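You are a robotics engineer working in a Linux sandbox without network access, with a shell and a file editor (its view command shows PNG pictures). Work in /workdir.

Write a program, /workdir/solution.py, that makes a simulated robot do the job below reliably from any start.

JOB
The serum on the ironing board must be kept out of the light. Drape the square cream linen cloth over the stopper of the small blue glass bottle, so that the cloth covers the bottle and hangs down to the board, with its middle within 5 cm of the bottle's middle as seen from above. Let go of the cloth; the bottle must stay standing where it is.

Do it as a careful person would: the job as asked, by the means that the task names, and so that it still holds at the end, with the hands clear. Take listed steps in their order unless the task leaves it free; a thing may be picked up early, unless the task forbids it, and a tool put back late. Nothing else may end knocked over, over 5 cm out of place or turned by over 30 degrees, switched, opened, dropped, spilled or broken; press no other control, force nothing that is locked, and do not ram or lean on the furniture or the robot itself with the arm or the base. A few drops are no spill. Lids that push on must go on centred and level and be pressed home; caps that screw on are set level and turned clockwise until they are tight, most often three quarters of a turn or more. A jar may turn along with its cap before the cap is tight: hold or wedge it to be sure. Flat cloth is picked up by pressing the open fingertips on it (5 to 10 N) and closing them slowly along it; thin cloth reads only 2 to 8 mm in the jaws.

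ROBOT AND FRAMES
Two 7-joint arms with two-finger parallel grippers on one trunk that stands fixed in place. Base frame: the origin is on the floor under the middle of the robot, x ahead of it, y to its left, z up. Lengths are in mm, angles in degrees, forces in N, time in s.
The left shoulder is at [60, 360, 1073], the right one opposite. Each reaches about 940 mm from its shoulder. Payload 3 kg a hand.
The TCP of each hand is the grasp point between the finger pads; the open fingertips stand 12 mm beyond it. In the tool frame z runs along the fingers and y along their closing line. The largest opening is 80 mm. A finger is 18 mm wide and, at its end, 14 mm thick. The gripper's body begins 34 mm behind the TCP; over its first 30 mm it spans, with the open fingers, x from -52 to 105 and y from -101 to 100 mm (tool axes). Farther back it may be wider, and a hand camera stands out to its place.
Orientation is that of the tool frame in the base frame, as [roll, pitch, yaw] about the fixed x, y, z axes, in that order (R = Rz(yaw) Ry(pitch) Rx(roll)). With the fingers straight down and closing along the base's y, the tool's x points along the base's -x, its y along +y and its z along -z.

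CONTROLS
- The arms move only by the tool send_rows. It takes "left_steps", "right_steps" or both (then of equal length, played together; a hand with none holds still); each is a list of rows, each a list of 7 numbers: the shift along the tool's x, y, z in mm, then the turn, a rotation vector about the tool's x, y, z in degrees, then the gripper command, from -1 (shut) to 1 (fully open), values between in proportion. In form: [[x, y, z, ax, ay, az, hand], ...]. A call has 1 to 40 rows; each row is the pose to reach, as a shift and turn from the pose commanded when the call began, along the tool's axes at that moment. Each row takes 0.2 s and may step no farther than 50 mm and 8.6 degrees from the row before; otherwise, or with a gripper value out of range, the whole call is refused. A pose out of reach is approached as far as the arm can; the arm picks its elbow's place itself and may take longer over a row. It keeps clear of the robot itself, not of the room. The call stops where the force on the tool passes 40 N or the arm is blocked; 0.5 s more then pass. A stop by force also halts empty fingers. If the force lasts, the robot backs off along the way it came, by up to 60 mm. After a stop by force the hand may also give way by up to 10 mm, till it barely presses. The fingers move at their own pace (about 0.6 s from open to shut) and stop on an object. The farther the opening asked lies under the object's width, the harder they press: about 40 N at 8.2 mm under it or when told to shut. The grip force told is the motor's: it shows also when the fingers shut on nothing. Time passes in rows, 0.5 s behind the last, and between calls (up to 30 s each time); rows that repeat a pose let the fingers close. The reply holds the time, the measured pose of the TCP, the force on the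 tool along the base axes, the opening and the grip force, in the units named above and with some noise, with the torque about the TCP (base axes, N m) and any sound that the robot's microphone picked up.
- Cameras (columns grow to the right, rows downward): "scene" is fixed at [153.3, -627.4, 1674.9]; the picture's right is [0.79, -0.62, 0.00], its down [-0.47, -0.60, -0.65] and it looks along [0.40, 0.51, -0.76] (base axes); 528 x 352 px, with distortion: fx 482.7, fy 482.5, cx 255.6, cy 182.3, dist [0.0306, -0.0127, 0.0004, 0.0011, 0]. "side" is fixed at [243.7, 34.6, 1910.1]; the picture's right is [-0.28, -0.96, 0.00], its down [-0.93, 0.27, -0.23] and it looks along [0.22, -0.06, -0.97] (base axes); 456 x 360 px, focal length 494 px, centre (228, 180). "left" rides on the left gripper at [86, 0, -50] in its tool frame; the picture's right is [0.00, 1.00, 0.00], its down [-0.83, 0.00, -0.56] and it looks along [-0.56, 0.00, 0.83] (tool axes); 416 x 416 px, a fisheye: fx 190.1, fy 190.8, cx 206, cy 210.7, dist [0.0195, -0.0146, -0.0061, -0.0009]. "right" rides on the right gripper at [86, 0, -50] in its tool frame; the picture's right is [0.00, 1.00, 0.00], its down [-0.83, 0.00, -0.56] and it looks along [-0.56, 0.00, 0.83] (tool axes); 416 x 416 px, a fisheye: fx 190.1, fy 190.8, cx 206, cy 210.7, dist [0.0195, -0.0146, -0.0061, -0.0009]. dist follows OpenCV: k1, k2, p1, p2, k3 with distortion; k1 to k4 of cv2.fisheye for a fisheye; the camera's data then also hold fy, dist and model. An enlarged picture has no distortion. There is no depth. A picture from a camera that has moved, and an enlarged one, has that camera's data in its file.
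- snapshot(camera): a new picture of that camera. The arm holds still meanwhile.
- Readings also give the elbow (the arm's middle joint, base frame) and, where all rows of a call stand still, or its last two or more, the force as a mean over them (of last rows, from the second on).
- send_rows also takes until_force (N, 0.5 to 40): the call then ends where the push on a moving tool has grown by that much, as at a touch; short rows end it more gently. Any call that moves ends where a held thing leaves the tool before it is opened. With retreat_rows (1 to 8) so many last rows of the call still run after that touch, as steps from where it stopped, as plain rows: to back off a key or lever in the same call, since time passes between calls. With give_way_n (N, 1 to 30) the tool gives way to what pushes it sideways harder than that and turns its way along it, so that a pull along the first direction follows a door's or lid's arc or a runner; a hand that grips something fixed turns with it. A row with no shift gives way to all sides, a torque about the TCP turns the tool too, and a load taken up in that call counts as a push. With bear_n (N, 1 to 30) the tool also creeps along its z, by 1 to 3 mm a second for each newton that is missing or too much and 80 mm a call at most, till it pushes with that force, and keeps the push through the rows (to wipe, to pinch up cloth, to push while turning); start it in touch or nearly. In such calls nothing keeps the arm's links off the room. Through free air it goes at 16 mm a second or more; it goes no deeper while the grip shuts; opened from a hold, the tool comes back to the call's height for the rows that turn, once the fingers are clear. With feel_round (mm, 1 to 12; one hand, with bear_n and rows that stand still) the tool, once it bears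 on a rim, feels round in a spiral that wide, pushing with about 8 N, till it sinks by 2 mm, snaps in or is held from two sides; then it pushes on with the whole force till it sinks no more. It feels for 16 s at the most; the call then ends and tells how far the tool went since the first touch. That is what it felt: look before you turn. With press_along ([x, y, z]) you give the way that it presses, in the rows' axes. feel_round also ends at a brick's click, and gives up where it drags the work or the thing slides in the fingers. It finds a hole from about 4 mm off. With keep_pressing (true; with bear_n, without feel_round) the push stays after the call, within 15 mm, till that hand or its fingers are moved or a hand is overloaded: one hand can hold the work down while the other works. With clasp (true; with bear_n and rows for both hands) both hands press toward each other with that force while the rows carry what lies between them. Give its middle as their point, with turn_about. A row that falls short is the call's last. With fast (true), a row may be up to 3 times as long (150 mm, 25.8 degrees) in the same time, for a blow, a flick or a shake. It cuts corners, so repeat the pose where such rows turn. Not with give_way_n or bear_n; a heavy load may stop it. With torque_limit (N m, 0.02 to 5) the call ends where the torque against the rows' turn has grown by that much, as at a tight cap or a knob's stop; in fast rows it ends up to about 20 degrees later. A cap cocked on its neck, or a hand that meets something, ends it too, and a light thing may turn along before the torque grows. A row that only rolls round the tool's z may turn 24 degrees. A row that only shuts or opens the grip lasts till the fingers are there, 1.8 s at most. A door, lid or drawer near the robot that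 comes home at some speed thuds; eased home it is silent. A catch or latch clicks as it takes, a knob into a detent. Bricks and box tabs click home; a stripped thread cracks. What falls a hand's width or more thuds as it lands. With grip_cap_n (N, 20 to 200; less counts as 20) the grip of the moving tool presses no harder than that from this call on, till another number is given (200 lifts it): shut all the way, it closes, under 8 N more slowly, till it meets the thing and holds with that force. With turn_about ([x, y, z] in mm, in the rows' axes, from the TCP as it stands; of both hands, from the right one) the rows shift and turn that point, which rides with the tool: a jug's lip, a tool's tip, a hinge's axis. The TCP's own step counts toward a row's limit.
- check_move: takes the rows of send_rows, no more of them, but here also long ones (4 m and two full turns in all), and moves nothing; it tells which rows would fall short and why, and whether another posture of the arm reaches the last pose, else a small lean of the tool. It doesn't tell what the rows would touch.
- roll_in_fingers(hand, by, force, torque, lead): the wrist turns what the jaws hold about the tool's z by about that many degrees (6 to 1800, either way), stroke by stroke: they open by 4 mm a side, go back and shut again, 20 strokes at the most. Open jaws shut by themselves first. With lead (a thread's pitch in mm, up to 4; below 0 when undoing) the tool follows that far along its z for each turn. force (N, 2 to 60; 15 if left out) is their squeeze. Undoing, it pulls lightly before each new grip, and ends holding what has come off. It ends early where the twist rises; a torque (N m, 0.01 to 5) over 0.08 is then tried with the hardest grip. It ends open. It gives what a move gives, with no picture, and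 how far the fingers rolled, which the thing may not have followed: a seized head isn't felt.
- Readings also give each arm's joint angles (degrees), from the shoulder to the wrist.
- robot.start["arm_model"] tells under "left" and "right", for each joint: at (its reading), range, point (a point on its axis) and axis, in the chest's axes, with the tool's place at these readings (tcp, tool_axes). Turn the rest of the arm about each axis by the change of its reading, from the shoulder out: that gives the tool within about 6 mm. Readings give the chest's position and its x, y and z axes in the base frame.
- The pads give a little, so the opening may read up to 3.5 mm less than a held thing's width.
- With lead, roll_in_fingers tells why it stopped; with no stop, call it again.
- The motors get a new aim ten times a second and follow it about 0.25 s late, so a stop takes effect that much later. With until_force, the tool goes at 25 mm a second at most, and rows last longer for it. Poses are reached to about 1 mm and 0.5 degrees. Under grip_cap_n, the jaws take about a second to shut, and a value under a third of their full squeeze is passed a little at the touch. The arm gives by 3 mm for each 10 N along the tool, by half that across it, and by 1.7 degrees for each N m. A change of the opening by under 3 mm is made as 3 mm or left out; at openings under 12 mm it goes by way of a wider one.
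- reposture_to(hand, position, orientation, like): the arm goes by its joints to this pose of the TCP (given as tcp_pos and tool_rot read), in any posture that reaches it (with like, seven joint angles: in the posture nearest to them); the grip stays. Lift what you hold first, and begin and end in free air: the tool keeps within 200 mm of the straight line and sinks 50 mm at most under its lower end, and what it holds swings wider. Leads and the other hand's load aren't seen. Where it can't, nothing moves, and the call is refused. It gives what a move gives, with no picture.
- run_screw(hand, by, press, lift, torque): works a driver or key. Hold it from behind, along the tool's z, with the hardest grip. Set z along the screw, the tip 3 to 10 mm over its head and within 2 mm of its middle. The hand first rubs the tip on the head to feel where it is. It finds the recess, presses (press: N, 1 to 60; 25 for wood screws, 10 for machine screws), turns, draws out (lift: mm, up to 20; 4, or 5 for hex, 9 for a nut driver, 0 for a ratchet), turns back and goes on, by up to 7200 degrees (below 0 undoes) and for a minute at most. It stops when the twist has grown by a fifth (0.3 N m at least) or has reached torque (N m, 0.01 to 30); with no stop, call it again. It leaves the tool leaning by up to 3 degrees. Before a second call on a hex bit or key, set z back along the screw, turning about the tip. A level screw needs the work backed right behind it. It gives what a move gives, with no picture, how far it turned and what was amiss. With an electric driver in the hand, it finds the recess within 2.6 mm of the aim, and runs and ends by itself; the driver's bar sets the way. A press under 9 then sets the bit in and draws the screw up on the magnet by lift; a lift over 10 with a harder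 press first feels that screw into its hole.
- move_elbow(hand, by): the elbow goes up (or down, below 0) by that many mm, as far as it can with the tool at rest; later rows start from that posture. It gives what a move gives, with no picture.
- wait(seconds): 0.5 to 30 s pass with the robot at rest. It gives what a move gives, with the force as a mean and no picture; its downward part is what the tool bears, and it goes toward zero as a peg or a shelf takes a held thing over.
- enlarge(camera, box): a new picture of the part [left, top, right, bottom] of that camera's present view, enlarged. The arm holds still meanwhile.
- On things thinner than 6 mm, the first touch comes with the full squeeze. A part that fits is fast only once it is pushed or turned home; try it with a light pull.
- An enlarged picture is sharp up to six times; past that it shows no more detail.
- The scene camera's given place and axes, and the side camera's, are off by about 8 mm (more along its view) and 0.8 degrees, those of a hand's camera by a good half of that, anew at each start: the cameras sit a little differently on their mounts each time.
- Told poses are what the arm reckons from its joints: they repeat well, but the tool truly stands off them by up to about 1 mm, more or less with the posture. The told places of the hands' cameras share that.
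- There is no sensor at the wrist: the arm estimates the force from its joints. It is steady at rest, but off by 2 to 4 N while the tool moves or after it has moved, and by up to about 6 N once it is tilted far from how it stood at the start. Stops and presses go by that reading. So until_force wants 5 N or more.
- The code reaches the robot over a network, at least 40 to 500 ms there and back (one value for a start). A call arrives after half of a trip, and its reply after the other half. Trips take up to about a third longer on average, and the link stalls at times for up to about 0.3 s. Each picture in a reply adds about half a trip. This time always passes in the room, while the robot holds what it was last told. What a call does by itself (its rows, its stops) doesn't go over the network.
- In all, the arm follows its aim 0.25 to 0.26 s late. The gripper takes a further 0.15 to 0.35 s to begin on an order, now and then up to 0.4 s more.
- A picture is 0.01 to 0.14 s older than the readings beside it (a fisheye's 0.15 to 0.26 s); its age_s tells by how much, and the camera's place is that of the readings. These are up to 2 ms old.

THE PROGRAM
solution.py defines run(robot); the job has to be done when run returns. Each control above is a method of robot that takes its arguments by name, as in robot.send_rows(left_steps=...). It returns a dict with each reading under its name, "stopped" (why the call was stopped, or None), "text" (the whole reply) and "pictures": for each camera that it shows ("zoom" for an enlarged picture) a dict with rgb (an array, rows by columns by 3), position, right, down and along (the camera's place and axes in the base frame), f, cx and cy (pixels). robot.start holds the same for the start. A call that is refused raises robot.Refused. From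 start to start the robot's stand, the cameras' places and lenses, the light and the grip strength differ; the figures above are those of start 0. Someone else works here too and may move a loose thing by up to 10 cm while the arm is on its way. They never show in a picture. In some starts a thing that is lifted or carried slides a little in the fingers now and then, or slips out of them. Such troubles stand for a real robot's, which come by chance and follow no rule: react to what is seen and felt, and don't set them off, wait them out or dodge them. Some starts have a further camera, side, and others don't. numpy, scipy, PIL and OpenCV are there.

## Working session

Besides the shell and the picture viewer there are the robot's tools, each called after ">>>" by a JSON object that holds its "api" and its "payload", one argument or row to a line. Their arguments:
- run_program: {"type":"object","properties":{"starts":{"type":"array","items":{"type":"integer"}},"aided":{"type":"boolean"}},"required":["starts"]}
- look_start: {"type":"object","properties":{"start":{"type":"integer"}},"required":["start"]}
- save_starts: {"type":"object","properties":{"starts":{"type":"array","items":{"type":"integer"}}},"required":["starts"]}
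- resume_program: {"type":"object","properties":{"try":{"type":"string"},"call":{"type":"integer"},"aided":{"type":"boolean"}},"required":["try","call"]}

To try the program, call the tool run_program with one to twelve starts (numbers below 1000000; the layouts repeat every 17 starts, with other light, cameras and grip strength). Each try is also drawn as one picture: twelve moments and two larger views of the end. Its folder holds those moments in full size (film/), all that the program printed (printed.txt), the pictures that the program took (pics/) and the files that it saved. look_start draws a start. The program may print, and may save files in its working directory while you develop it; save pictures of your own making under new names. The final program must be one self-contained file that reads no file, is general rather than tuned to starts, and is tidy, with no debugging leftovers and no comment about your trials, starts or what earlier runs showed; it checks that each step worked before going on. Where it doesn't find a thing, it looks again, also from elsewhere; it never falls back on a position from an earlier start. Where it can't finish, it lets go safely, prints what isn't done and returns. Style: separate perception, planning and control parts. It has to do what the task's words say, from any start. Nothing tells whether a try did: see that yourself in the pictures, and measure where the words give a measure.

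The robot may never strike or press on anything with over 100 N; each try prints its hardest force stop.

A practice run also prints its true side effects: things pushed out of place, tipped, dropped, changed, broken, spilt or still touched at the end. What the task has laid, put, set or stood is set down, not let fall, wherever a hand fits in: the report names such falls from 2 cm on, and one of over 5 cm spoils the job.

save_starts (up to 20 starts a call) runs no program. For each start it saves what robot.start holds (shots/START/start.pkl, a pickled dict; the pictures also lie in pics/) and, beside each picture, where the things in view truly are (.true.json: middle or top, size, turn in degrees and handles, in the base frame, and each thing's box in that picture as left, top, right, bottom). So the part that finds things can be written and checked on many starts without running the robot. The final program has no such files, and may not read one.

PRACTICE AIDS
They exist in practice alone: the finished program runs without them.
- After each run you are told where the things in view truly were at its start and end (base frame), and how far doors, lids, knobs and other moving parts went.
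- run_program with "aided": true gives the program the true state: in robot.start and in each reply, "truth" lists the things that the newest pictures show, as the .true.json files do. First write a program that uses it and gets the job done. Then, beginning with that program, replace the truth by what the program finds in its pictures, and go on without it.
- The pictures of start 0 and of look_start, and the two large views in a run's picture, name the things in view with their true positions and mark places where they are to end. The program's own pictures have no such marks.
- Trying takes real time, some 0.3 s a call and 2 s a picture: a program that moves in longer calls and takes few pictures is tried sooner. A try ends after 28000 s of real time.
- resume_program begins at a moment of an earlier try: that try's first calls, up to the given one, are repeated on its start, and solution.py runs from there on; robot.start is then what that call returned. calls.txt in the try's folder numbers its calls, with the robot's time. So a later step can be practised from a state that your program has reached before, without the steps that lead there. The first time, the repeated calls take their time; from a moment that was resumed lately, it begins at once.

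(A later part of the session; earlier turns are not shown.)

>>> {"api": "run_program", "payload": {
  "starts": [1,2,3,4,5,7,8,10,11,12,13,14],
  "aided": true
}}

```text
start 1: the program ran to its end; ended at 31 s after 16 calls; force stops 0; side effects: none; picture: runs/004_start1/film.png
truly, at the start (base frame, mm): linen guest cloth middle [530.0, -137.0, 880.0], its own corners [[670.0, -277.0, 880.0], [670.0, 3.0, 880.0], [390.0, 3.0, 880.0], [390.0, -277.0, 880.0]], 100% lying open; ironing board top top [530.0, -137.0, 879.0], turned -90.0 degrees; serum cap middle [490.0, 100.0, 938.0], turned 90.0 degrees; serum bottle middle [490.0, 100.0, 901.0], turned 90.0 degrees; iron heat dial middle [515.0, 309.0, 939.0], turned to 0.0 degrees (shut 0.0, open 270.0); iron middle [530.0, 309.0, 936.0], turned -180.0 degrees; deodorant cap middle [560.0, -430.0, 969.0], turned 90.0 degrees; deodorant stick middle [560.0, -430.0, 919.0], turned 90.0 degrees; ironing board middle [530.0, -249.0, 439.0], turned -90.0 degrees; blouse on a hanger middle [560.0, -116.0, 1545.0], turned 91.0 degrees; t-shirt on a hanger middle [623.0, -107.0, 1496.0], turned 89.0 degrees
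truly, at the end (base frame, mm): linen guest cloth middle [492.0, 94.0, 913.0], its own corners [[648.0, 9.0, 880.0], [471.0, 62.0, 932.0], [415.0, 248.0, 897.0], [374.0, -19.0, 880.0]], 59% lying open; ironing board top top [530.0, -137.0, 879.0], turned -90.0 degrees; serum cap middle [490.0, 100.0, 938.0], turned 90.0 degrees; serum bottle middle [490.0, 100.0, 901.0], turned 90.0 degrees; iron heat dial middle [515.0, 309.0, 939.0], turned to 0.0 degrees (shut 0.0, open 270.0); iron middle [530.0, 309.0, 936.0], turned -180.0 degrees; deodorant cap middle [560.0, -430.0, 969.0], turned 90.0 degrees; deodorant stick middle [560.0, -430.0, 919.0], turned 90.0 degrees; ironing board middle [530.0, -249.0, 439.0], turned -90.0 degrees
truly, parts that move: iron heat dial turns from 0 (shut) to 270 (open) degrees: 0 at the start, 0 to 0 on the way, 0 at the end
VAR 50 35 150 10 70
pre cloth [530.0, -137.0, 880.0] [[670.0, -277.0, 880.0], [670.0, 3.0, 880.0], [390.0, 3.0, 880.0], [390.0, -277.0, 880.0]] top 880.0 open 1.0 bottle ([490.0, 100.0, 901.0], 0)
pinch 1.7 cloth [531.0, -115.0, 881.0] [[673.0, -250.0, 880.0], [648.0, 28.0, 880.0], [409.0, 27.0, 880.0], [393.0, -250.0, 880.0]] top 898.0 open 0.96 bottle ([490.0, 100.0, 901.0], 0)
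lift 1.7 None cloth [506.0, -96.0, 942.0] [[670.0, -177.0, 880.0], [486.0, -51.0, 912.0], [402.0, 13.0, 1007.0], [391.0, -202.0, 880.0]] top 1038.0 open 0.58 bottle ([490.0, 100.0, 901.0], 0)
over 1.7 None cloth [489.0, 73.0, 946.0] [[656.0, 4.0, 880.0], [470.0, 59.0, 927.0], [380.0, 181.0, 1013.0], [378.0, -28.0, 880.0]] top 1042.0 open 0.53 bottle ([490.0, 100.0, 901.0], 0)
lay 1.7 None cloth [492.0, 95.0, 917.0] [[649.0, 8.0, 880.0], [470.0, 64.0, 929.0], [420.0, 244.0, 907.0], [375.0, -19.0, 880.0]] top 977.0 open 0.62 bottle ([490.0, 100.0, 901.0], 0)
end cloth [492.0, 94.0, 913.0] [[648.0, 9.0, 880.0], [471.0, 62.0, 932.0], [415.0, 248.0, 897.0], [374.0, -19.0, 880.0]] top 962.0 open 0.59 bottle ([490.0, 100.0, 901.0], 0)

start 2: the program ran to its end; ended at 23 s after 16 calls; force stops 0; side effects: none; picture: runs/004_start2/film.png
truly, at the start (base frame, mm): linen guest cloth middle [580.0, -138.0, 880.0], its own corners [[720.0, -277.0, 880.0], [720.0, 2.0, 880.0], [440.0, 3.0, 880.0], [440.0, -277.0, 880.0]], 100% lying open; ironing board top top [580.0, -137.0, 879.0], turned -90.0 degrees; serum cap middle [540.0, 100.0, 938.0], turned 90.0 degrees; serum bottle middle [540.0, 100.0, 901.0], turned 90.0 degrees; iron heat dial middle [565.0, 309.0, 939.0], turned to 0.0 degrees (shut 0.0, open 270.0); deodorant cap middle [610.0, -430.0, 969.0], turned 90.0 degrees; iron middle [580.0, 309.0, 936.0], turned -180.0 degrees; deodorant stick middle [610.0, -430.0, 919.0], turned 90.0 degrees; ironing board middle [580.0, -250.0, 439.0], turned -90.0 degrees
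truly, at the end (base frame, mm): linen guest cloth middle [539.0, 117.0, 909.0], its own corners [[693.0, 44.0, 888.0], [548.0, 188.0, 880.0], [498.0, 245.0, 880.0], [429.0, -13.0, 880.0]], 62% lying open; ironing board top top [580.0, -137.0, 879.0], turned -90.0 degrees; serum cap middle [540.0, 100.0, 938.0], turned 90.0 degrees; serum bottle middle [540.0, 100.0, 901.0], turned 90.0 degrees; iron heat dial middle [565.0, 309.0, 939.0], turned to 0.0 degrees (shut 0.0, open 270.0); iron middle [580.0, 309.0, 936.0], turned -180.0 degrees; deodorant cap middle [610.0, -430.0, 969.0], turned 90.0 degrees; deodorant stick middle [610.0, -430.0, 919.0], turned 90.0 degrees; ironing board middle [580.0, -250.0, 439.0], turned -90.0 degrees
truly, parts that move: iron heat dial turns from 0 (shut) to 270 (open) degrees: 0 at the start, 0 to 0 on the way, 0 at the end
VAR 60 40 150 10 70
pre cloth [580.0, -138.0, 880.0] [[720.0, -277.0, 880.0], [720.0, 2.0, 880.0], [440.0, 3.0, 880.0], [440.0, -277.0, 880.0]] top 880.0 open 1.0 bottle ([540.0, 100.0, 901.0], 0)
pinch 1.8 cloth [581.0, -112.0, 881.0] [[721.0, -246.0, 880.0], [698.0, 30.0, 880.0], [466.0, 28.0, 880.0], [441.0, -246.0, 880.0]] top 900.0 open 0.92 bottle ([540.0, 100.0, 901.0], 0)
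lift 1.8 None cloth [560.0, -90.0, 949.0] [[717.0, -150.0, 882.0], [585.0, 5.0, 952.0], [501.0, -26.0, 947.0], [442.0, -205.0, 880.0]] top 1040.0 open 0.58 bottle ([540.0, 100.0, 901.0], 0)
over 1.8 None cloth [542.0, 90.0, 947.0] [[694.0, 40.0, 881.0], [552.0, 170.0, 944.0], [496.0, 159.0, 950.0], [429.0, -13.0, 880.0]] top 1042.0 open 0.53 bottle ([540.0, 100.0, 901.0], 0)
lay 1.8 None cloth [539.0, 116.0, 913.0] [[692.0, 44.0, 887.0], [548.0, 188.0, 880.0], [516.0, 227.0, 894.0], [429.0, -12.0, 880.0]] top 979.0 open 0.61 bottle ([540.0, 100.0, 901.0], 0)
end cloth [539.0, 117.0, 909.0] [[693.0, 44.0, 888.0], [548.0, 188.0, 880.0], [498.0, 245.0, 880.0], [429.0, -13.0, 880.0]] top 971.0 open 0.62 bottle ([540.0, 100.0, 901.0], 0)

start 3: the program ran to its end; ended at 25 s after 16 calls; force stops 0; side effects: none; picture: runs/004_start3/film.png
truly, at the start (base frame, mm): linen guest cloth middle [530.0, -88.0, 880.0], its own corners [[670.0, -227.0, 880.0], [670.0, 52.0, 880.0], [390.0, 53.0, 880.0], [390.0, -227.0, 880.0]], 100% lying open; ironing board top top [530.0, -87.0, 879.0], turned -90.0 degrees; iron heat dial middle [515.0, 359.0, 939.0], turned to 0.0 degrees (shut 0.0, open 270.0); serum cap middle [490.0, 150.0, 938.0], turned 90.0 degrees; iron middle [530.0, 359.0, 936.0], turned -180.0 degrees; serum bottle middle [490.0, 150.0, 901.0], turned 90.0 degrees; deodorant cap middle [560.0, -380.0, 969.0], turned 90.0 degrees; ironing board middle [530.0, -200.0, 439.0], turned -90.0 degrees; deodorant stick middle [560.0, -380.0, 919.0], turned 90.0 degrees
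truly, at the end (base frame, mm): linen guest cloth middle [486.0, 165.0, 910.0], its own corners [[615.0, 68.0, 880.0], [517.0, 251.0, 880.0], [406.0, 182.0, 880.0], [363.0, 94.0, 880.0]], 50% lying open; ironing board top top [530.0, -87.0, 879.0], turned -90.0 degrees; serum cap middle [490.0, 150.0, 938.0], turned 90.0 degrees; serum bottle middle [490.0, 150.0, 901.0], turned 90.0 degrees; iron heat dial middle [515.0, 359.0, 939.0], turned to 0.0 degrees (shut 0.0, open 270.0); iron middle [530.0, 359.0, 936.0], turned -180.0 degrees; deodorant cap middle [560.0, -380.0, 969.0], turned 90.0 degrees; deodorant stick middle [560.0, -380.0, 919.0], turned 90.0 degrees; ironing board middle [530.0, -200.0, 439.0], turned -90.0 degrees
truly, parts that move: iron heat dial turns from 0 (shut) to 270 (open) degrees: 0 at the start, 0 to 0 on the way, 0 at the end
VAR 70 45 150 10 70
pre cloth [530.0, -88.0, 880.0] [[670.0, -227.0, 880.0], [670.0, 52.0, 880.0], [390.0, 53.0, 880.0], [390.0, -227.0, 880.0]] top 880.0 open 1.0 bottle ([490.0, 150.0, 901.0], 0)
pinch 1.9 cloth [533.0, -53.0, 882.0] [[679.0, -179.0, 880.0], [630.0, 92.0, 880.0], [422.0, 82.0, 880.0], [399.0, -189.0, 880.0]] top 903.0 open 0.89 bottle ([490.0, 150.0, 901.0], 0)
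lift 1.9 None cloth [507.0, -38.0, 952.0] [[658.0, -94.0, 880.0], [550.0, 49.0, 953.0], [389.0, 3.0, 966.0], [389.0, -123.0, 880.0]] top 1040.0 open 0.49 bottle ([490.0, 150.0, 901.0], 0)
over 1.9 None cloth [490.0, 145.0, 953.0] [[629.0, 83.0, 880.0], [532.0, 231.0, 957.0], [388.0, 149.0, 949.0], [363.0, 95.0, 880.0]] top 1045.0 open 0.43 bottle ([490.0, 150.0, 901.0], 0)
lay 1.9 None cloth [489.0, 167.0, 913.0] [[614.0, 68.0, 880.0], [517.0, 251.0, 880.0], [409.0, 186.0, 880.0], [363.0, 94.0, 880.0]] top 978.0 open 0.5 bottle ([490.0, 150.0, 901.0], 0)
end cloth [486.0, 165.0, 910.0] [[615.0, 68.0, 880.0], [517.0, 251.0, 880.0], [406.0, 182.0, 880.0], [363.0, 94.0, 880.0]] top 977.0 open 0.5 bottle ([490.0, 150.0, 901.0], 0)

start 4: the program ran to its end; ended at 25 s after 16 calls; force stops 0; side effects: none; picture: runs/004_start4/film.png
truly, at the start (base frame, mm): linen guest cloth middle [530.0, -138.0, 880.0], its own corners [[670.0, -277.0, 880.0], [670.0, 2.0, 880.0], [390.0, 3.0, 880.0], [390.0, -277.0, 880.0]], 100% lying open; ironing board top top [530.0, -137.0, 879.0], turned -90.0 degrees; serum cap middle [490.0, 100.0, 938.0], turned 90.0 degrees; serum bottle middle [490.0, 100.0, 901.0], turned 90.0 degrees; iron heat dial middle [515.0, 309.0, 939.0], turned to 0.0 degrees (shut 0.0, open 270.0); iron middle [530.0, 309.0, 936.0], turned -180.0 degrees; deodorant cap middle [560.0, -430.0, 969.0], turned 90.0 degrees; deodorant stick middle [560.0, -430.0, 919.0], turned 90.0 degrees; ironing board middle [530.0, -250.0, 439.0], turned -90.0 degrees
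truly, at the end (base frame, mm): linen guest cloth middle [493.0, 130.0, 908.0], its own corners [[633.0, 40.0, 880.0], [537.0, 259.0, 873.0], [443.0, 252.0, 874.0], [365.0, 28.0, 880.0]], 60% lying open; ironing board top top [530.0, -137.0, 879.0], turned -90.0 degrees; serum cap middle [490.0, 100.0, 938.0], turned 90.0 degrees; serum bottle middle [490.0, 100.0, 901.0], turned 90.0 degrees; iron heat dial middle [515.0, 309.0, 939.0], turned to 0.0 degrees (shut 0.0, open 270.0); iron middle [530.0, 309.0, 936.0], turned -180.0 degrees; deodorant cap middle [560.0, -430.0, 969.0], turned 90.0 degrees; deodorant stick middle [560.0, -430.0, 919.0], turned 90.0 degrees; ironing board middle [530.0, -250.0, 439.0], turned -90.0 degrees
truly, parts that move: iron heat dial turns from 0 (shut) to 270 (open) degrees: 0 at the start, 0 to 0 on the way, 0 at the end
VAR 80 48 150 10 70
pre cloth [530.0, -138.0, 880.0] [[670.0, -277.0, 880.0], [670.0, 2.0, 880.0], [390.0, 3.0, 880.0], [390.0, -277.0, 880.0]] top 880.0 open 1.0 bottle ([490.0, 100.0, 901.0], 0)
pinch 2.0 cloth [531.0, -108.0, 883.0] [[666.0, -243.0, 880.0], [642.0, 29.0, 880.0], [430.0, 36.0, 880.0], [387.0, -235.0, 880.0]] top 912.0 open 0.89 bottle ([490.0, 100.0, 901.0], 0)
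lift 2.0 None cloth [504.0, -85.0, 959.0] [[655.0, -143.0, 880.0], [521.0, -20.0, 960.0], [413.0, -6.0, 982.0], [378.0, -185.0, 880.0]] top 1054.0 open 0.53 bottle ([490.0, 100.0, 901.0], 0)
over 2.0 None cloth [489.0, 104.0, 962.0] [[636.0, 42.0, 880.0], [494.0, 161.0, 968.0], [431.0, 190.0, 975.0], [358.0, 16.0, 886.0]] top 1059.0 open 0.52 bottle ([490.0, 100.0, 901.0], 0)
lay 2.0 None cloth [496.0, 133.0, 922.0] [[633.0, 40.0, 880.0], [507.0, 231.0, 906.0], [472.0, 244.0, 900.0], [363.0, 37.0, 891.0]] top 994.0 open 0.61 bottle ([490.0, 100.0, 901.0], 0)
end cloth [493.0, 130.0, 908.0] [[633.0, 40.0, 880.0], [537.0, 259.0, 873.0], [443.0, 252.0, 874.0], [365.0, 28.0, 880.0]] top 966.0 open 0.6 bottle ([490.0, 100.0, 901.0], 0)

start 5: the program ran to its end; ended at 23 s after 16 calls; force stops 0; side effects: none; picture: runs/004_start5/film.png
truly, at the start (base frame, mm): linen guest cloth middle [580.0, -138.0, 880.0], its own corners [[720.0, -277.0, 880.0], [720.0, 2.0, 880.0], [440.0, 3.0, 880.0], [440.0, -277.0, 880.0]], 100% lying open; ironing board top top [580.0, -137.0, 879.0], turned -90.0 degrees; iron heat dial middle [565.0, 309.0, 939.0], turned to 0.0 degrees (shut 0.0, open 270.0); serum cap middle [540.0, 100.0, 938.0], turned 90.0 degrees; iron middle [580.0, 309.0, 936.0], turned -180.0 degrees; deodorant cap middle [610.0, -430.0, 969.0], turned 90.0 degrees; serum bottle middle [540.0, 100.0, 901.0], turned 90.0 degrees; deodorant stick middle [610.0, -430.0, 919.0], turned 90.0 degrees; ironing board middle [580.0, -250.0, 439.0], turned -90.0 degrees; iron plug middle [988.0, 309.0, 920.0], turned -90.0 degrees
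truly, at the end (base frame, mm): linen guest cloth middle [547.0, 119.0, 909.0], its own corners [[682.0, 25.0, 880.0], [553.0, 195.0, 880.0], [506.0, 249.0, 874.0], [432.0, -5.0, 880.0]], 62% lying open; ironing board top top [580.0, -137.0, 879.0], turned -90.0 degrees; serum cap middle [540.0, 100.0, 938.0], turned 90.0 degrees; serum bottle middle [540.0, 100.0, 901.0], turned 90.0 degrees; iron heat dial middle [565.0, 309.0, 939.0], turned to 0.0 degrees (shut 0.0, open 270.0); iron middle [580.0, 309.0, 936.0], turned -180.0 degrees; deodorant cap middle [610.0, -430.0, 969.0], turned 90.0 degrees; deodorant stick middle [610.0, -430.0, 919.0], turned 90.0 degrees; ironing board middle [580.0, -250.0, 439.0], turned -90.0 degrees
truly, parts that move: iron heat dial turns from 0 (shut) to 270 (open) degrees: 0 at the start, 0 to 0 on the way, 0 at the end
VAR 50 35 120 30 80
pre cloth [580.0, -138.0, 880.0] [[720.0, -277.0, 880.0], [720.0, 2.0, 880.0], [440.0, 3.0, 880.0], [440.0, -277.0, 880.0]] top 880.0 open 1.0 bottle ([540.0, 100.0, 901.0], 0)
pinch 1.9 cloth [585.0, -106.0, 882.0] [[731.0, -234.0, 880.0], [691.0, 41.0, 880.0], [463.0, 26.0, 880.0], [451.0, -244.0, 880.0]] top 903.0 open 0.92 bottle ([540.0, 100.0, 901.0], 0)
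lift 1.9 None cloth [557.0, -105.0, 928.0] [[714.0, -171.0, 880.0], [563.0, -25.0, 899.0], [434.0, -13.0, 972.0], [448.0, -223.0, 880.0]] top 1008.0 open 0.62 bottle ([540.0, 100.0, 901.0], 0)
over 1.9 None cloth [540.0, 90.0, 929.0] [[690.0, 13.0, 880.0], [552.0, 168.0, 902.0], [436.0, 196.0, 967.0], [422.0, -15.0, 880.0]] top 1011.0 open 0.6 bottle ([540.0, 100.0, 901.0], 0)
lay 1.9 None cloth [543.0, 120.0, 913.0] [[682.0, 25.0, 880.0], [553.0, 194.0, 880.0], [460.0, 237.0, 898.0], [430.0, -2.0, 880.0]] top 975.0 open 0.62 bottle ([540.0, 100.0, 901.0], 0)
end cloth [547.0, 119.0, 909.0] [[682.0, 25.0, 880.0], [553.0, 195.0, 880.0], [506.0, 249.0, 874.0], [432.0, -5.0, 880.0]] top 973.0 open 0.62 bottle ([540.0, 100.0, 901.0], 0)

start 7: the program ran to its end; ended at 25 s after 16 calls; force stops 0; side effects: none; picture: runs/004_start7/film.png
truly, at the start (base frame, mm): linen guest cloth middle [530.0, -138.0, 880.0], its own corners [[670.0, -277.0, 880.0], [670.0, 2.0, 880.0], [390.0, 3.0, 880.0], [390.0, -277.0, 880.0]], 100% lying open; ironing board top top [530.0, -137.0, 879.0], turned -90.0 degrees; serum cap middle [490.0, 100.0, 938.0], turned 90.0 degrees; serum bottle middle [490.0, 100.0, 901.0], turned 90.0 degrees; iron heat dial middle [515.0, 309.0, 939.0], turned to 0.0 degrees (shut 0.0, open 270.0); iron middle [530.0, 309.0, 936.0], turned -180.0 degrees; deodorant cap middle [560.0, -430.0, 969.0], turned 90.0 degrees; deodorant stick middle [560.0, -430.0, 919.0], turned 90.0 degrees; ironing board middle [530.0, -250.0, 439.0], turned -90.0 degrees
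truly, at the end (base frame, mm): linen guest cloth middle [491.0, 119.0, 910.0], its own corners [[629.0, 22.0, 880.0], [514.0, 205.0, 880.0], [419.0, 241.0, 880.0], [378.0, -6.0, 880.0]], 64% lying open; ironing board top top [530.0, -137.0, 879.0], turned -90.0 degrees; serum cap middle [490.0, 100.0, 938.0], turned 90.0 degrees; serum bottle middle [490.0, 100.0, 901.0], turned 90.0 degrees; iron heat dial middle [515.0, 309.0, 939.0], turned to 0.0 degrees (shut 0.0, open 270.0); iron middle [530.0, 309.0, 936.0], turned -180.0 degrees; deodorant cap middle [560.0, -430.0, 969.0], turned 90.0 degrees; deodorant stick middle [560.0, -430.0, 919.0], turned 90.0 degrees; ironing board middle [530.0, -250.0, 439.0], turned -90.0 degrees
truly, parts that move: iron heat dial turns from 0 (shut) to 270 (open) degrees: 0 at the start, 0 to 0 on the way, 0 at the end
VAR 60 40 120 30 80
pre cloth [530.0, -138.0, 880.0] [[670.0, -277.0, 880.0], [670.0, 2.0, 880.0], [390.0, 3.0, 880.0], [390.0, -277.0, 880.0]] top 880.0 open 1.0 bottle ([490.0, 100.0, 901.0], 0)
pinch 1.7 cloth [532.0, -111.0, 881.0] [[673.0, -245.0, 880.0], [647.0, 31.0, 880.0], [417.0, 29.0, 880.0], [392.0, -245.0, 880.0]] top 897.0 open 0.92 bottle ([490.0, 100.0, 901.0], 0)
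lift 1.7 None cloth [510.0, -103.0, 928.0] [[667.0, -184.0, 880.0], [547.0, 4.0, 919.0], [436.0, -22.0, 922.0], [391.0, -231.0, 880.0]] top 1011.0 open 0.66 bottle ([490.0, 100.0, 901.0], 0)
over 1.7 None cloth [492.0, 90.0, 930.0] [[647.0, 4.0, 881.0], [516.0, 175.0, 908.0], [425.0, 173.0, 923.0], [369.0, -30.0, 880.0]] top 1014.0 open 0.66 bottle ([490.0, 100.0, 901.0], 0)
lay 1.7 None cloth [492.0, 119.0, 914.0] [[629.0, 22.0, 880.0], [515.0, 205.0, 880.0], [429.0, 232.0, 893.0], [376.0, -3.0, 880.0]] top 979.0 open 0.63 bottle ([490.0, 100.0, 901.0], 0)
end cloth [491.0, 119.0, 910.0] [[629.0, 22.0, 880.0], [514.0, 205.0, 880.0], [419.0, 241.0, 880.0], [378.0, -6.0, 880.0]] top 972.0 open 0.64 bottle ([490.0, 100.0, 901.0], 0)

start 8: the program ran to its end; ended at 27 s after 16 calls; force stops 0; side effects: none; picture: runs/004_start8/film.png
truly, at the start (base frame, mm): linen guest cloth middle [580.0, -137.0, 880.0], its own corners [[720.0, -277.0, 880.0], [720.0, 3.0, 880.0], [440.0, 3.0, 880.0], [440.0, -277.0, 880.0]], 100% lying open; ironing board top top [580.0, -137.0, 879.0], turned -90.0 degrees; deodorant cap middle [610.0, -430.0, 969.0], turned 90.0 degrees; iron heat dial middle [565.0, 309.0, 939.0], turned to 0.0 degrees (shut 0.0, open 270.0); serum cap middle [540.0, 100.0, 938.0], turned 90.0 degrees; deodorant stick middle [610.0, -430.0, 919.0], turned 90.0 degrees; serum bottle middle [540.0, 100.0, 901.0], turned 90.0 degrees; iron middle [580.0, 309.0, 936.0], turned -180.0 degrees; ironing board middle [580.0, -249.0, 439.0], turned -90.0 degrees
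truly, at the end (base frame, mm): linen guest cloth middle [535.0, 130.0, 910.0], its own corners [[660.0, 19.0, 880.0], [573.0, 243.0, 884.0], [513.0, 226.0, 880.0], [427.0, 14.0, 880.0]], 60% lying open; ironing board top top [580.0, -137.0, 879.0], turned -90.0 degrees; serum cap middle [540.0, 100.0, 938.0], turned 90.0 degrees; serum bottle middle [540.0, 100.0, 901.0], turned 90.0 degrees; iron heat dial middle [565.0, 309.0, 939.0], turned to 0.0 degrees (shut 0.0, open 270.0); iron middle [580.0, 309.0, 936.0], turned -180.0 degrees; deodorant cap middle [610.0, -430.0, 969.0], turned 90.0 degrees; deodorant stick middle [610.0, -430.0, 919.0], turned 90.0 degrees; ironing board middle [580.0, -249.0, 439.0], turned -90.0 degrees
truly, parts that move: iron heat dial turns from 0 (shut) to 270 (open) degrees: 0 at the start, 0 to 0 on the way, 0 at the end
VAR 80 48 120 30 80
pre cloth [580.0, -137.0, 880.0] [[720.0, -277.0, 880.0], [720.0, 3.0, 880.0], [440.0, 3.0, 880.0], [440.0, -277.0, 880.0]] top 880.0 open 1.0 bottle ([540.0, 100.0, 901.0], 0)
pinch 1.9 cloth [581.0, -106.0, 883.0] [[719.0, -236.0, 880.0], [687.0, 34.0, 880.0], [482.0, 33.0, 880.0], [439.0, -234.0, 880.0]] top 911.0 open 0.87 bottle ([540.0, 100.0, 901.0], 0)
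lift 1.9 None cloth [558.0, -102.0, 936.0] [[712.0, -178.0, 880.0], [593.0, -12.0, 927.0], [494.0, -31.0, 922.0], [436.0, -208.0, 880.0]] top 1022.0 open 0.59 bottle ([540.0, 100.0, 901.0], 0)
over 1.9 None cloth [545.0, 103.0, 939.0] [[694.0, 27.0, 880.0], [582.0, 187.0, 931.0], [509.0, 172.0, 924.0], [419.0, 3.0, 880.0]] top 1027.0 open 0.59 bottle ([540.0, 100.0, 901.0], 0)
lay 1.9 None cloth [542.0, 129.0, 922.0] [[664.0, 25.0, 880.0], [590.0, 232.0, 898.0], [512.0, 223.0, 887.0], [426.0, 15.0, 880.0]] top 992.0 open 0.61 bottle ([540.0, 100.0, 901.0], 0)
end cloth [535.0, 130.0, 910.0] [[660.0, 19.0, 880.0], [573.0, 243.0, 884.0], [513.0, 226.0, 880.0], [427.0, 14.0, 880.0]] top 967.0 open 0.6 bottle ([540.0, 100.0, 901.0], 0)

start 10: the program ran to its end; ended at 26 s after 16 calls; force stops 0; side effects: none; picture: runs/004_start10/film.png
truly, at the start (base frame, mm): linen guest cloth middle [530.0, -137.0, 880.0], its own corners [[670.0, -277.0, 880.0], [670.0, 3.0, 880.0], [390.0, 3.0, 880.0], [390.0, -277.0, 880.0]], 100% lying open; ironing board top top [530.0, -137.0, 879.0], turned -90.0 degrees; iron heat dial middle [515.0, 309.0, 939.0], turned to 0.0 degrees (shut 0.0, open 270.0); serum cap middle [490.0, 100.0, 938.0], turned 90.0 degrees; iron middle [530.0, 309.0, 936.0], turned -180.0 degrees; serum bottle middle [490.0, 100.0, 901.0], turned 90.0 degrees; deodorant cap middle [560.0, -430.0, 969.0], turned 90.0 degrees; deodorant stick middle [560.0, -430.0, 919.0], turned 90.0 degrees; ironing board middle [530.0, -249.0, 439.0], turned -90.0 degrees; blouse on a hanger middle [560.0, -116.0, 1545.0], turned 91.0 degrees; t-shirt on a hanger middle [623.0, -107.0, 1496.0], turned 89.0 degrees
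truly, at the end (base frame, mm): linen guest cloth middle [493.0, 116.0, 908.0], its own corners [[625.0, 38.0, 880.0], [554.0, 216.0, 880.0], [466.0, 214.0, 880.0], [372.0, 13.0, 880.0]], 55% lying open; ironing board top top [530.0, -137.0, 879.0], turned -90.0 degrees; serum cap middle [490.0, 100.0, 938.0], turned 90.0 degrees; serum bottle middle [490.0, 100.0, 901.0], turned 90.0 degrees; iron heat dial middle [515.0, 309.0, 939.0], turned to 0.0 degrees (shut 0.0, open 270.0); iron middle [530.0, 309.0, 936.0], turned -180.0 degrees; deodorant cap middle [560.0, -430.0, 969.0], turned 90.0 degrees; deodorant stick middle [560.0, -430.0, 919.0], turned 90.0 degrees; ironing board middle [530.0, -249.0, 439.0], turned -90.0 degrees
truly, parts that move: iron heat dial turns from 0 (shut) to 270 (open) degrees: 0 at the start, 0 to 0 on the way, 0 at the end
VAR 60 60 150 0 60
pre cloth [530.0, -137.0, 880.0] [[670.0, -277.0, 880.0], [670.0, 3.0, 880.0], [390.0, 3.0, 880.0], [390.0, -277.0, 880.0]] top 880.0 open 1.0 bottle ([490.0, 100.0, 901.0], 0)
pinch 1.8 cloth [530.0, -117.0, 881.0] [[667.0, -252.0, 880.0], [646.0, 22.0, 881.0], [421.0, 27.0, 880.0], [388.0, -246.0, 880.0]] top 899.0 open 0.92 bottle ([490.0, 100.0, 901.0], 0)
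lift 1.8 None cloth [509.0, -100.0, 951.0] [[649.0, -156.0, 880.0], [555.0, -28.0, 948.0], [460.0, -7.0, 952.0], [383.0, -186.0, 880.0]] top 1041.0 open 0.53 bottle ([490.0, 100.0, 901.0], 0)
over 1.8 None cloth [492.0, 89.0, 952.0] [[626.0, 37.0, 880.0], [535.0, 166.0, 951.0], [445.0, 182.0, 956.0], [369.0, 15.0, 880.0]] top 1045.0 open 0.49 bottle ([490.0, 100.0, 901.0], 0)
lay 1.8 None cloth [492.0, 116.0, 910.0] [[625.0, 38.0, 880.0], [534.0, 220.0, 880.0], [466.0, 214.0, 880.0], [372.0, 13.0, 880.0]] top 978.0 open 0.55 bottle ([490.0, 100.0, 901.0], 0)
end cloth [493.0, 116.0, 908.0] [[625.0, 38.0, 880.0], [554.0, 216.0, 880.0], [466.0, 214.0, 880.0], [372.0, 13.0, 880.0]] top 975.0 open 0.55 bottle ([490.0, 100.0, 901.0], 0)

start 11: the program ran to its end; ended at 27 s after 16 calls; force stops 0; side effects: none; picture: runs/004_start11/film.png
truly, at the start (base frame, mm): linen guest cloth middle [580.0, -138.0, 880.0], its own corners [[720.0, -277.0, 880.0], [720.0, 2.0, 880.0], [440.0, 3.0, 880.0], [440.0, -277.0, 880.0]], 100% lying open; ironing board top top [580.0, -137.0, 879.0], turned -90.0 degrees; iron heat dial middle [565.0, 309.0, 939.0], turned to 0.0 degrees (shut 0.0, open 270.0); iron middle [580.0, 309.0, 936.0], turned -180.0 degrees; serum cap middle [540.0, 100.0, 938.0], turned 90.0 degrees; serum bottle middle [540.0, 100.0, 901.0], turned 90.0 degrees; deodorant cap middle [610.0, -430.0, 969.0], turned 90.0 degrees; deodorant stick middle [610.0, -430.0, 919.0], turned 90.0 degrees; ironing board middle [580.0, -250.0, 439.0], turned -90.0 degrees
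truly, at the end (base frame, mm): linen guest cloth middle [529.0, 117.0, 909.0], its own corners [[653.0, 21.0, 880.0], [574.0, 193.0, 880.0], [475.0, 235.0, 880.0], [414.0, 25.0, 880.0]], 49% lying open; ironing board top top [580.0, -138.0, 879.0], turned -90.0 degrees; serum cap middle [540.0, 100.0, 938.0], turned 90.0 degrees; serum bottle middle [540.0, 100.0, 901.0], turned 90.0 degrees; iron heat dial middle [565.0, 309.0, 939.0], turned to 0.0 degrees (shut 0.0, open 270.0); iron middle [580.0, 309.0, 936.0], turned -180.0 degrees; deodorant cap middle [610.0, -430.0, 969.0], turned 90.0 degrees; deodorant stick middle [610.0, -430.0, 919.0], turned 90.0 degrees; ironing board middle [580.0, -250.0, 439.0], turned -90.0 degrees
truly, parts that move: iron heat dial turns from 0 (shut) to 270 (open) degrees: 0 at the start, 0 to 0 on the way, 0 at the end
VAR 80 60 130 0 60
pre cloth [580.0, -138.0, 880.0] [[720.0, -277.0, 880.0], [720.0, 2.0, 880.0], [440.0, 3.0, 880.0], [440.0, -277.0, 880.0]] top 880.0 open 1.0 bottle ([540.0, 100.0, 901.0], 0)
pinch 1.8 cloth [580.0, -107.0, 881.0] [[715.0, -240.0, 880.0], [679.0, 31.0, 880.0], [487.0, 36.0, 880.0], [435.0, -230.0, 880.0]] top 897.0 open 0.87 bottle ([540.0, 100.0, 901.0], 0)
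lift 1.8 None cloth [552.0, -101.0, 940.0] [[695.0, -163.0, 880.0], [602.0, -10.0, 929.0], [466.0, -5.0, 955.0], [433.0, -185.0, 880.0]] top 1020.0 open 0.5 bottle ([540.0, 100.0, 901.0], 0)
over 1.8 None cloth [538.0, 88.0, 942.0] [[666.0, 20.0, 880.0], [595.0, 165.0, 926.0], [466.0, 190.0, 953.0], [418.0, 23.0, 880.0]] top 1025.0 open 0.46 bottle ([540.0, 100.0, 901.0], 0)
lay 1.8 None cloth [531.0, 120.0, 915.0] [[654.0, 22.0, 880.0], [572.0, 194.0, 880.0], [458.0, 229.0, 895.0], [417.0, 25.0, 880.0]] top 979.0 open 0.51 bottle ([540.0, 100.0, 901.0], 0)
end cloth [529.0, 117.0, 909.0] [[653.0, 21.0, 880.0], [574.0, 193.0, 880.0], [475.0, 235.0, 880.0], [414.0, 25.0, 880.0]] top 974.0 open 0.49 bottle ([540.0, 100.0, 901.0], 0)

start 12: the program ran to its end; ended at 27 s after 16 calls; force stops 0; side effects: none; picture: runs/004_start12/film.png
truly, at the start (base frame, mm): linen guest cloth middle [530.0, -88.0, 880.0], its own corners [[670.0, -227.0, 880.0], [670.0, 52.0, 880.0], [390.0, 53.0, 880.0], [390.0, -227.0, 880.0]], 100% lying open; ironing board top top [530.0, -87.0, 879.0], turned -90.0 degrees; iron heat dial middle [515.0, 359.0, 939.0], turned to 0.0 degrees (shut 0.0, open 270.0); serum cap middle [490.0, 150.0, 938.0], turned 90.0 degrees; iron middle [530.0, 359.0, 936.0], turned -180.0 degrees; serum bottle middle [490.0, 150.0, 901.0], turned 90.0 degrees; deodorant cap middle [560.0, -380.0, 969.0], turned 90.0 degrees; ironing board middle [530.0, -200.0, 439.0], turned -90.0 degrees; deodorant stick middle [560.0, -380.0, 919.0], turned 90.0 degrees
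truly, at the end (base frame, mm): linen guest cloth middle [490.0, 169.0, 909.0], its own corners [[624.0, 110.0, 880.0], [486.0, 238.0, 880.0], [486.0, 238.0, 880.0], [375.0, 67.0, 880.0]], 52% lying open; ironing board top top [530.0, -87.0, 879.0], turned -90.0 degrees; serum cap middle [490.0, 150.0, 938.0], turned 90.0 degrees; serum bottle middle [490.0, 150.0, 901.0], turned 90.0 degrees; iron heat dial middle [515.0, 359.0, 939.0], turned to 0.0 degrees (shut 0.0, open 270.0); iron middle [530.0, 359.0, 936.0], turned -180.0 degrees; deodorant cap middle [560.0, -380.0, 969.0], turned 90.0 degrees; deodorant stick middle [560.0, -380.0, 919.0], turned 90.0 degrees; ironing board middle [530.0, -200.0, 439.0], turned -90.0 degrees
truly, parts that move: iron heat dial turns from 0 (shut) to 270 (open) degrees: 0 at the start, 0 to 0 on the way, 0 at the end
VAR 60 40 170 0 65
pre cloth [530.0, -88.0, 880.0] [[670.0, -227.0, 880.0], [670.0, 52.0, 880.0], [390.0, 53.0, 880.0], [390.0, -227.0, 880.0]] top 880.0 open 1.0 bottle ([490.0, 150.0, 901.0], 0)
pinch 1.9 cloth [529.0, -62.0, 882.0] [[666.0, -199.0, 880.0], [648.0, 78.0, 880.0], [416.0, 81.0, 881.0], [387.0, -194.0, 880.0]] top 902.0 open 0.93 bottle ([490.0, 150.0, 901.0], 0)
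lift 1.9 None cloth [509.0, -26.0, 961.0] [[656.0, -56.0, 880.0], [504.0, 45.0, 971.0], [483.0, 36.0, 951.0], [393.0, -116.0, 880.0]] top 1062.0 open 0.51 bottle ([490.0, 150.0, 901.0], 0)
over 1.9 None cloth [491.0, 140.0, 962.0] [[625.0, 112.0, 880.0], [483.0, 198.0, 968.0], [476.0, 204.0, 955.0], [375.0, 68.0, 880.0]] top 1064.0 open 0.47 bottle ([490.0, 150.0, 901.0], 0)
lay 1.9 None cloth [489.0, 169.0, 909.0] [[624.0, 110.0, 880.0], [486.0, 237.0, 880.0], [486.0, 238.0, 880.0], [375.0, 67.0, 880.0]] top 979.0 open 0.52 bottle ([490.0, 150.0, 901.0], 0)
end cloth [490.0, 169.0, 909.0] [[624.0, 110.0, 880.0], [486.0, 238.0, 880.0], [486.0, 238.0, 880.0], [375.0, 67.0, 880.0]] top 979.0 open 0.52 bottle ([490.0, 150.0, 901.0], 0)

start 13: the program ran to its end; ended at 26 s after 16 calls; force stops 0; side effects: none; picture: runs/004_start13/film.png
truly, at the start (base frame, mm): linen guest cloth middle [530.0, -137.0, 880.0], its own corners [[670.0, -277.0, 880.0], [670.0, 3.0, 880.0], [390.0, 3.0, 880.0], [390.0, -277.0, 880.0]], 100% lying open; ironing board top top [530.0, -137.0, 879.0], turned -90.0 degrees; iron heat dial middle [515.0, 309.0, 939.0], turned to 0.0 degrees (shut 0.0, open 270.0); iron middle [530.0, 309.0, 936.0], turned -180.0 degrees; serum cap middle [490.0, 100.0, 938.0], turned 90.0 degrees; deodorant cap middle [560.0, -430.0, 969.0], turned 90.0 degrees; serum bottle middle [490.0, 100.0, 901.0], turned 90.0 degrees; deodorant stick middle [560.0, -430.0, 919.0], turned 90.0 degrees; ironing board middle [530.0, -249.0, 439.0], turned -90.0 degrees; iron plug middle [937.0, 309.0, 920.0], turned -90.0 degrees
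truly, at the end (base frame, mm): linen guest cloth middle [488.0, 118.0, 908.0], its own corners [[607.0, 0.0, 880.0], [572.0, 228.0, 880.0], [386.0, 164.0, 880.0], [384.0, 2.0, 880.0]], 61% lying open; ironing board top top [530.0, -137.0, 879.0], turned -90.0 degrees; serum cap middle [490.0, 100.0, 938.0], turned 90.0 degrees; serum bottle middle [490.0, 100.0, 901.0], turned 90.0 degrees; iron heat dial middle [515.0, 309.0, 939.0], turned to 0.0 degrees (shut 0.0, open 270.0); iron middle [530.0, 309.0, 936.0], turned -180.0 degrees; deodorant cap middle [560.0, -430.0, 969.0], turned 90.0 degrees; deodorant stick middle [560.0, -430.0, 919.0], turned 90.0 degrees; ironing board middle [530.0, -249.0, 439.0], turned -90.0 degrees
truly, parts that move: iron heat dial turns from 0 (shut) to 270 (open) degrees: 0 at the start, 0 to 0 on the way, 0 at the end
VAR 80 48 100 40 80
pre cloth [530.0, -137.0, 880.0] [[670.0, -277.0, 880.0], [670.0, 3.0, 880.0], [390.0, 3.0, 880.0], [390.0, -277.0, 880.0]] top 880.0 open 1.0 bottle ([490.0, 100.0, 901.0], 0)
pinch 1.9 cloth [531.0, -107.0, 882.0] [[671.0, -238.0, 880.0], [633.0, 34.0, 880.0], [422.0, 30.0, 880.0], [391.0, -238.0, 880.0]] top 903.0 open 0.9 bottle ([490.0, 100.0, 901.0], 0)
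lift 1.6 None cloth [511.0, -117.0, 922.0] [[668.0, -207.0, 890.0], [598.0, -18.0, 917.0], [383.0, -51.0, 924.0], [392.0, -240.0, 880.0]] top 991.0 open 0.66 bottle ([490.0, 100.0, 901.0], 0)
over 1.6 None cloth [492.0, 95.0, 921.0] [[639.0, 9.0, 880.0], [588.0, 187.0, 918.0], [373.0, 139.0, 912.0], [366.0, -9.0, 880.0]] top 994.0 open 0.6 bottle ([490.0, 100.0, 901.0], 0)
lay 1.6 None cloth [492.0, 119.0, 918.0] [[610.0, 9.0, 880.0], [578.0, 223.0, 893.0], [386.0, 167.0, 889.0], [384.0, 3.0, 880.0]] top 980.0 open 0.59 bottle ([490.0, 100.0, 901.0], 0)
end cloth [488.0, 118.0, 908.0] [[607.0, 0.0, 880.0], [572.0, 228.0, 880.0], [386.0, 164.0, 880.0], [384.0, 2.0, 880.0]] top 961.0 open 0.61 bottle ([490.0, 100.0, 901.0], 0)

start 14: the program ran to its end; ended at 31 s after 16 calls; force stops 0; side effects: none; picture: runs/004_start14/film.png
truly, at the start (base frame, mm): linen guest cloth middle [580.0, -138.0, 880.0], its own corners [[720.0, -277.0, 880.0], [720.0, 2.0, 880.0], [440.0, 3.0, 880.0], [440.0, -277.0, 880.0]], 100% lying open; ironing board top top [580.0, -137.0, 879.0], turned -90.0 degrees; iron heat dial middle [565.0, 309.0, 939.0], turned to 0.0 degrees (shut 0.0, open 270.0); iron middle [580.0, 309.0, 936.0], turned -180.0 degrees; serum cap middle [540.0, 100.0, 938.0], turned 90.0 degrees; serum bottle middle [540.0, 100.0, 901.0], turned 90.0 degrees; deodorant cap middle [610.0, -430.0, 969.0], turned 90.0 degrees; deodorant stick middle [610.0, -430.0, 919.0], turned 90.0 degrees; ironing board middle [580.0, -250.0, 439.0], turned -90.0 degrees; iron plug middle [988.0, 309.0, 920.0], turned -90.0 degrees
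truly, at the end (base frame, mm): linen guest cloth middle [542.0, 101.0, 900.0], its own corners [[712.0, 25.0, 880.0], [522.0, 195.0, 881.0], [456.0, 213.0, 883.0], [439.0, -37.0, 880.0]], 68% lying open; ironing board top top [580.0, -137.0, 879.0], turned -90.0 degrees; serum cap middle [540.0, 100.0, 938.0], turned 90.0 degrees; serum bottle middle [540.0, 100.0, 901.0], turned 90.0 degrees; iron heat dial middle [565.0, 309.0, 939.0], turned to 0.0 degrees (shut 0.0, open 270.0); iron middle [580.0, 309.0, 936.0], turned -180.0 degrees; deodorant cap middle [610.0, -430.0, 969.0], turned 90.0 degrees; deodorant stick middle [610.0, -430.0, 919.0], turned 90.0 degrees; ironing board middle [580.0, -250.0, 439.0], turned -90.0 degrees
truly, parts that move: iron heat dial turns from 0 (shut) to 270 (open) degrees: 0 at the start, 0 to 0 on the way, 0 at the end
VAR 45 32 150 10 70
pre cloth [580.0, -138.0, 880.0] [[720.0, -277.0, 880.0], [720.0, 2.0, 880.0], [440.0, 3.0, 880.0], [440.0, -277.0, 880.0]] top 880.0 open 1.0 bottle ([540.0, 100.0, 901.0], 0)
pinch 1.6 cloth [580.0, -118.0, 881.0] [[721.0, -253.0, 880.0], [700.0, 25.0, 880.0], [456.0, 24.0, 880.0], [441.0, -254.0, 880.0]] top 898.0 open 0.96 bottle ([540.0, 100.0, 901.0], 0)
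lift 1.6 None cloth [559.0, -95.0, 942.0] [[725.0, -156.0, 882.0], [565.0, -41.0, 914.0], [434.0, -11.0, 1007.0], [453.0, -218.0, 880.0]] top 1037.0 open 0.62 bottle ([540.0, 100.0, 901.0], 0)
over 1.6 None cloth [544.0, 79.0, 944.0] [[713.0, 22.0, 884.0], [550.0, 119.0, 916.0], [414.0, 150.0, 1007.0], [440.0, -38.0, 880.0]] top 1041.0 open 0.58 bottle ([540.0, 100.0, 901.0], 0)
lay 1.6 None cloth [544.0, 105.0, 910.0] [[712.0, 24.0, 880.0], [522.0, 195.0, 880.0], [446.0, 230.0, 907.0], [439.0, -36.0, 880.0]] top 975.0 open 0.7 bottle ([540.0, 100.0, 901.0], 0)
end cloth [542.0, 101.0, 900.0] [[712.0, 25.0, 880.0], [522.0, 195.0, 881.0], [456.0, 213.0, 883.0], [439.0, -37.0, 880.0]] top 956.0 open 0.68 bottle ([540.0, 100.0, 901.0], 0)
```

```bash
cd /workdir; cat > dev/crop.py <<'E'
import sys,cv2,numpy as np
# crop.py out ncols x0 y0 x1 y1 scale files
out,n=sys.argv[1],int(sys.argv[2]); x0,y0,x1,y1=map(int,sys.argv[3:7]); sc=float(sys.argv[7]); ims=[]
for f in sys.argv[8:]:
    im=cv2.resize(cv2.imread(f)[y0:y1,x0:x1],None,fx=sc,fy=sc,interpolation=cv2.INTER_CUBIC)
    p=f.split('/'); cv2.putText(im,p[1]+' '+p[-1][:-4],(3,14),0,0.45,(0,255,255),1); ims.append(im)
H,W=ims[0].shape[:2]
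o=np.zeros((H*((len(ims)+n-1)//n),W*n,3),np.uint8)
for k,i in enumerate(ims): o[k//n*H:k//n*H+i.shape[0],k%n*W:k%n*W+i.shape[1]]=i
cv2.imwrite(out,o)
E
python3 dev/crop.py dev/m1.png 4 80 50 320 260 1.5 $(for s in 1 2 3 4 5 7 8 10 11 12 13 14; do ls runs/004_start$s/pics/*_left.png | tail -1; done)
```

```text
(no output)
```

View /workdir/dev/m1.png

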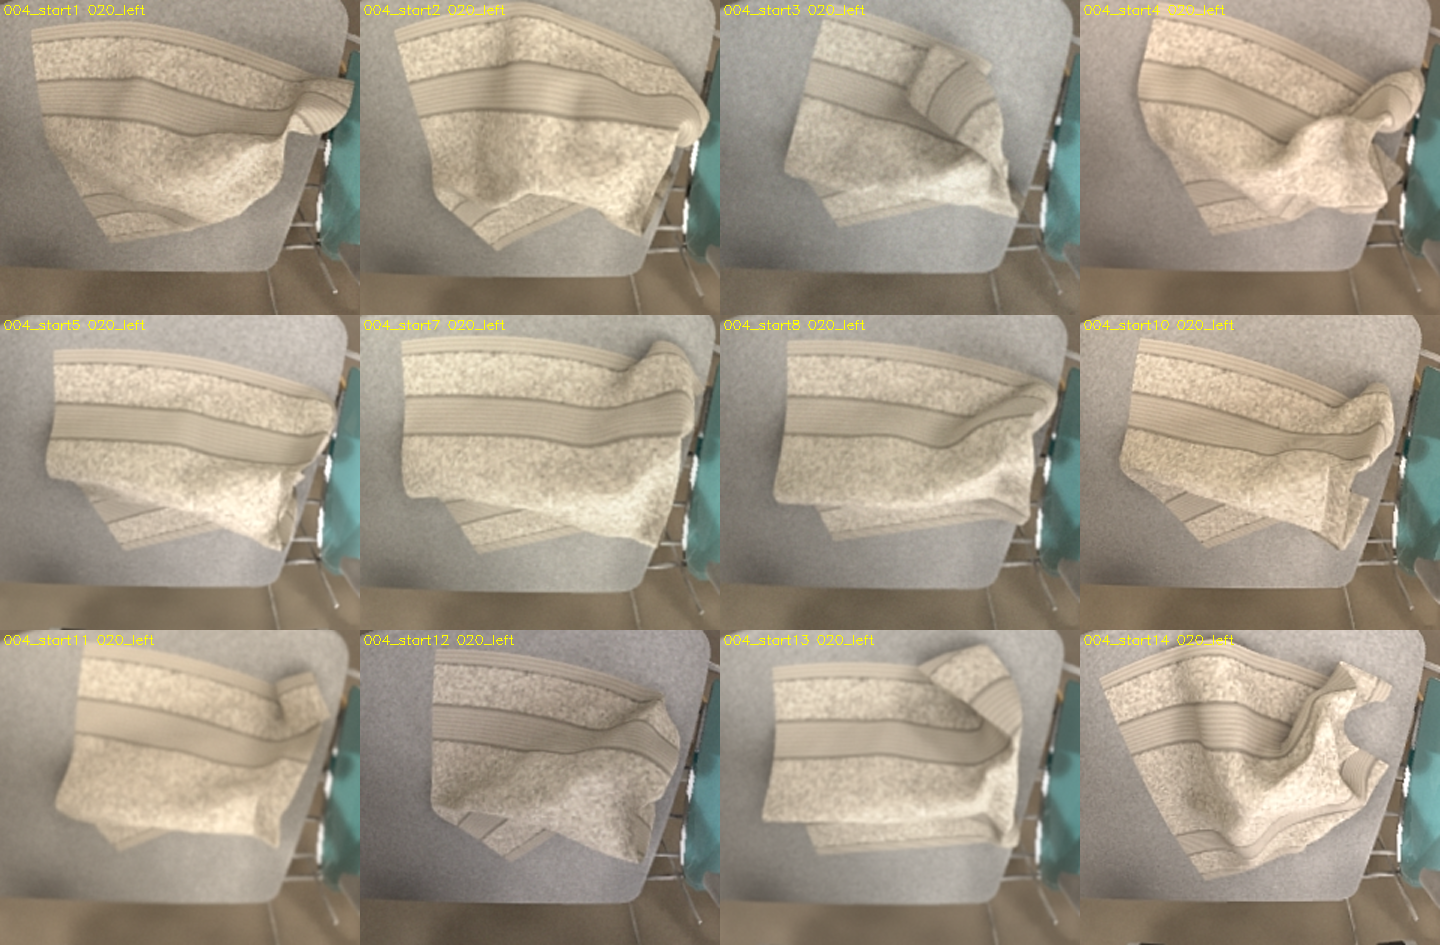

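```bash
cd /workdir; python3 dev/crop.py dev/m1.png 4 120 150 300 300 2 $(for s in 1 2 3 4 5 7 8 10 11 12 13 14; do ls runs/004_start$s/pics/*_right.png | tail -1; done); python3 dev/crop.py dev/m2.png 5 110 130 310 350 1.5 $(for s in 7 14; do ls runs/004_start$s/pics/*_right.png | tail -6 | head -5; done)
```

```text
(no output)
```

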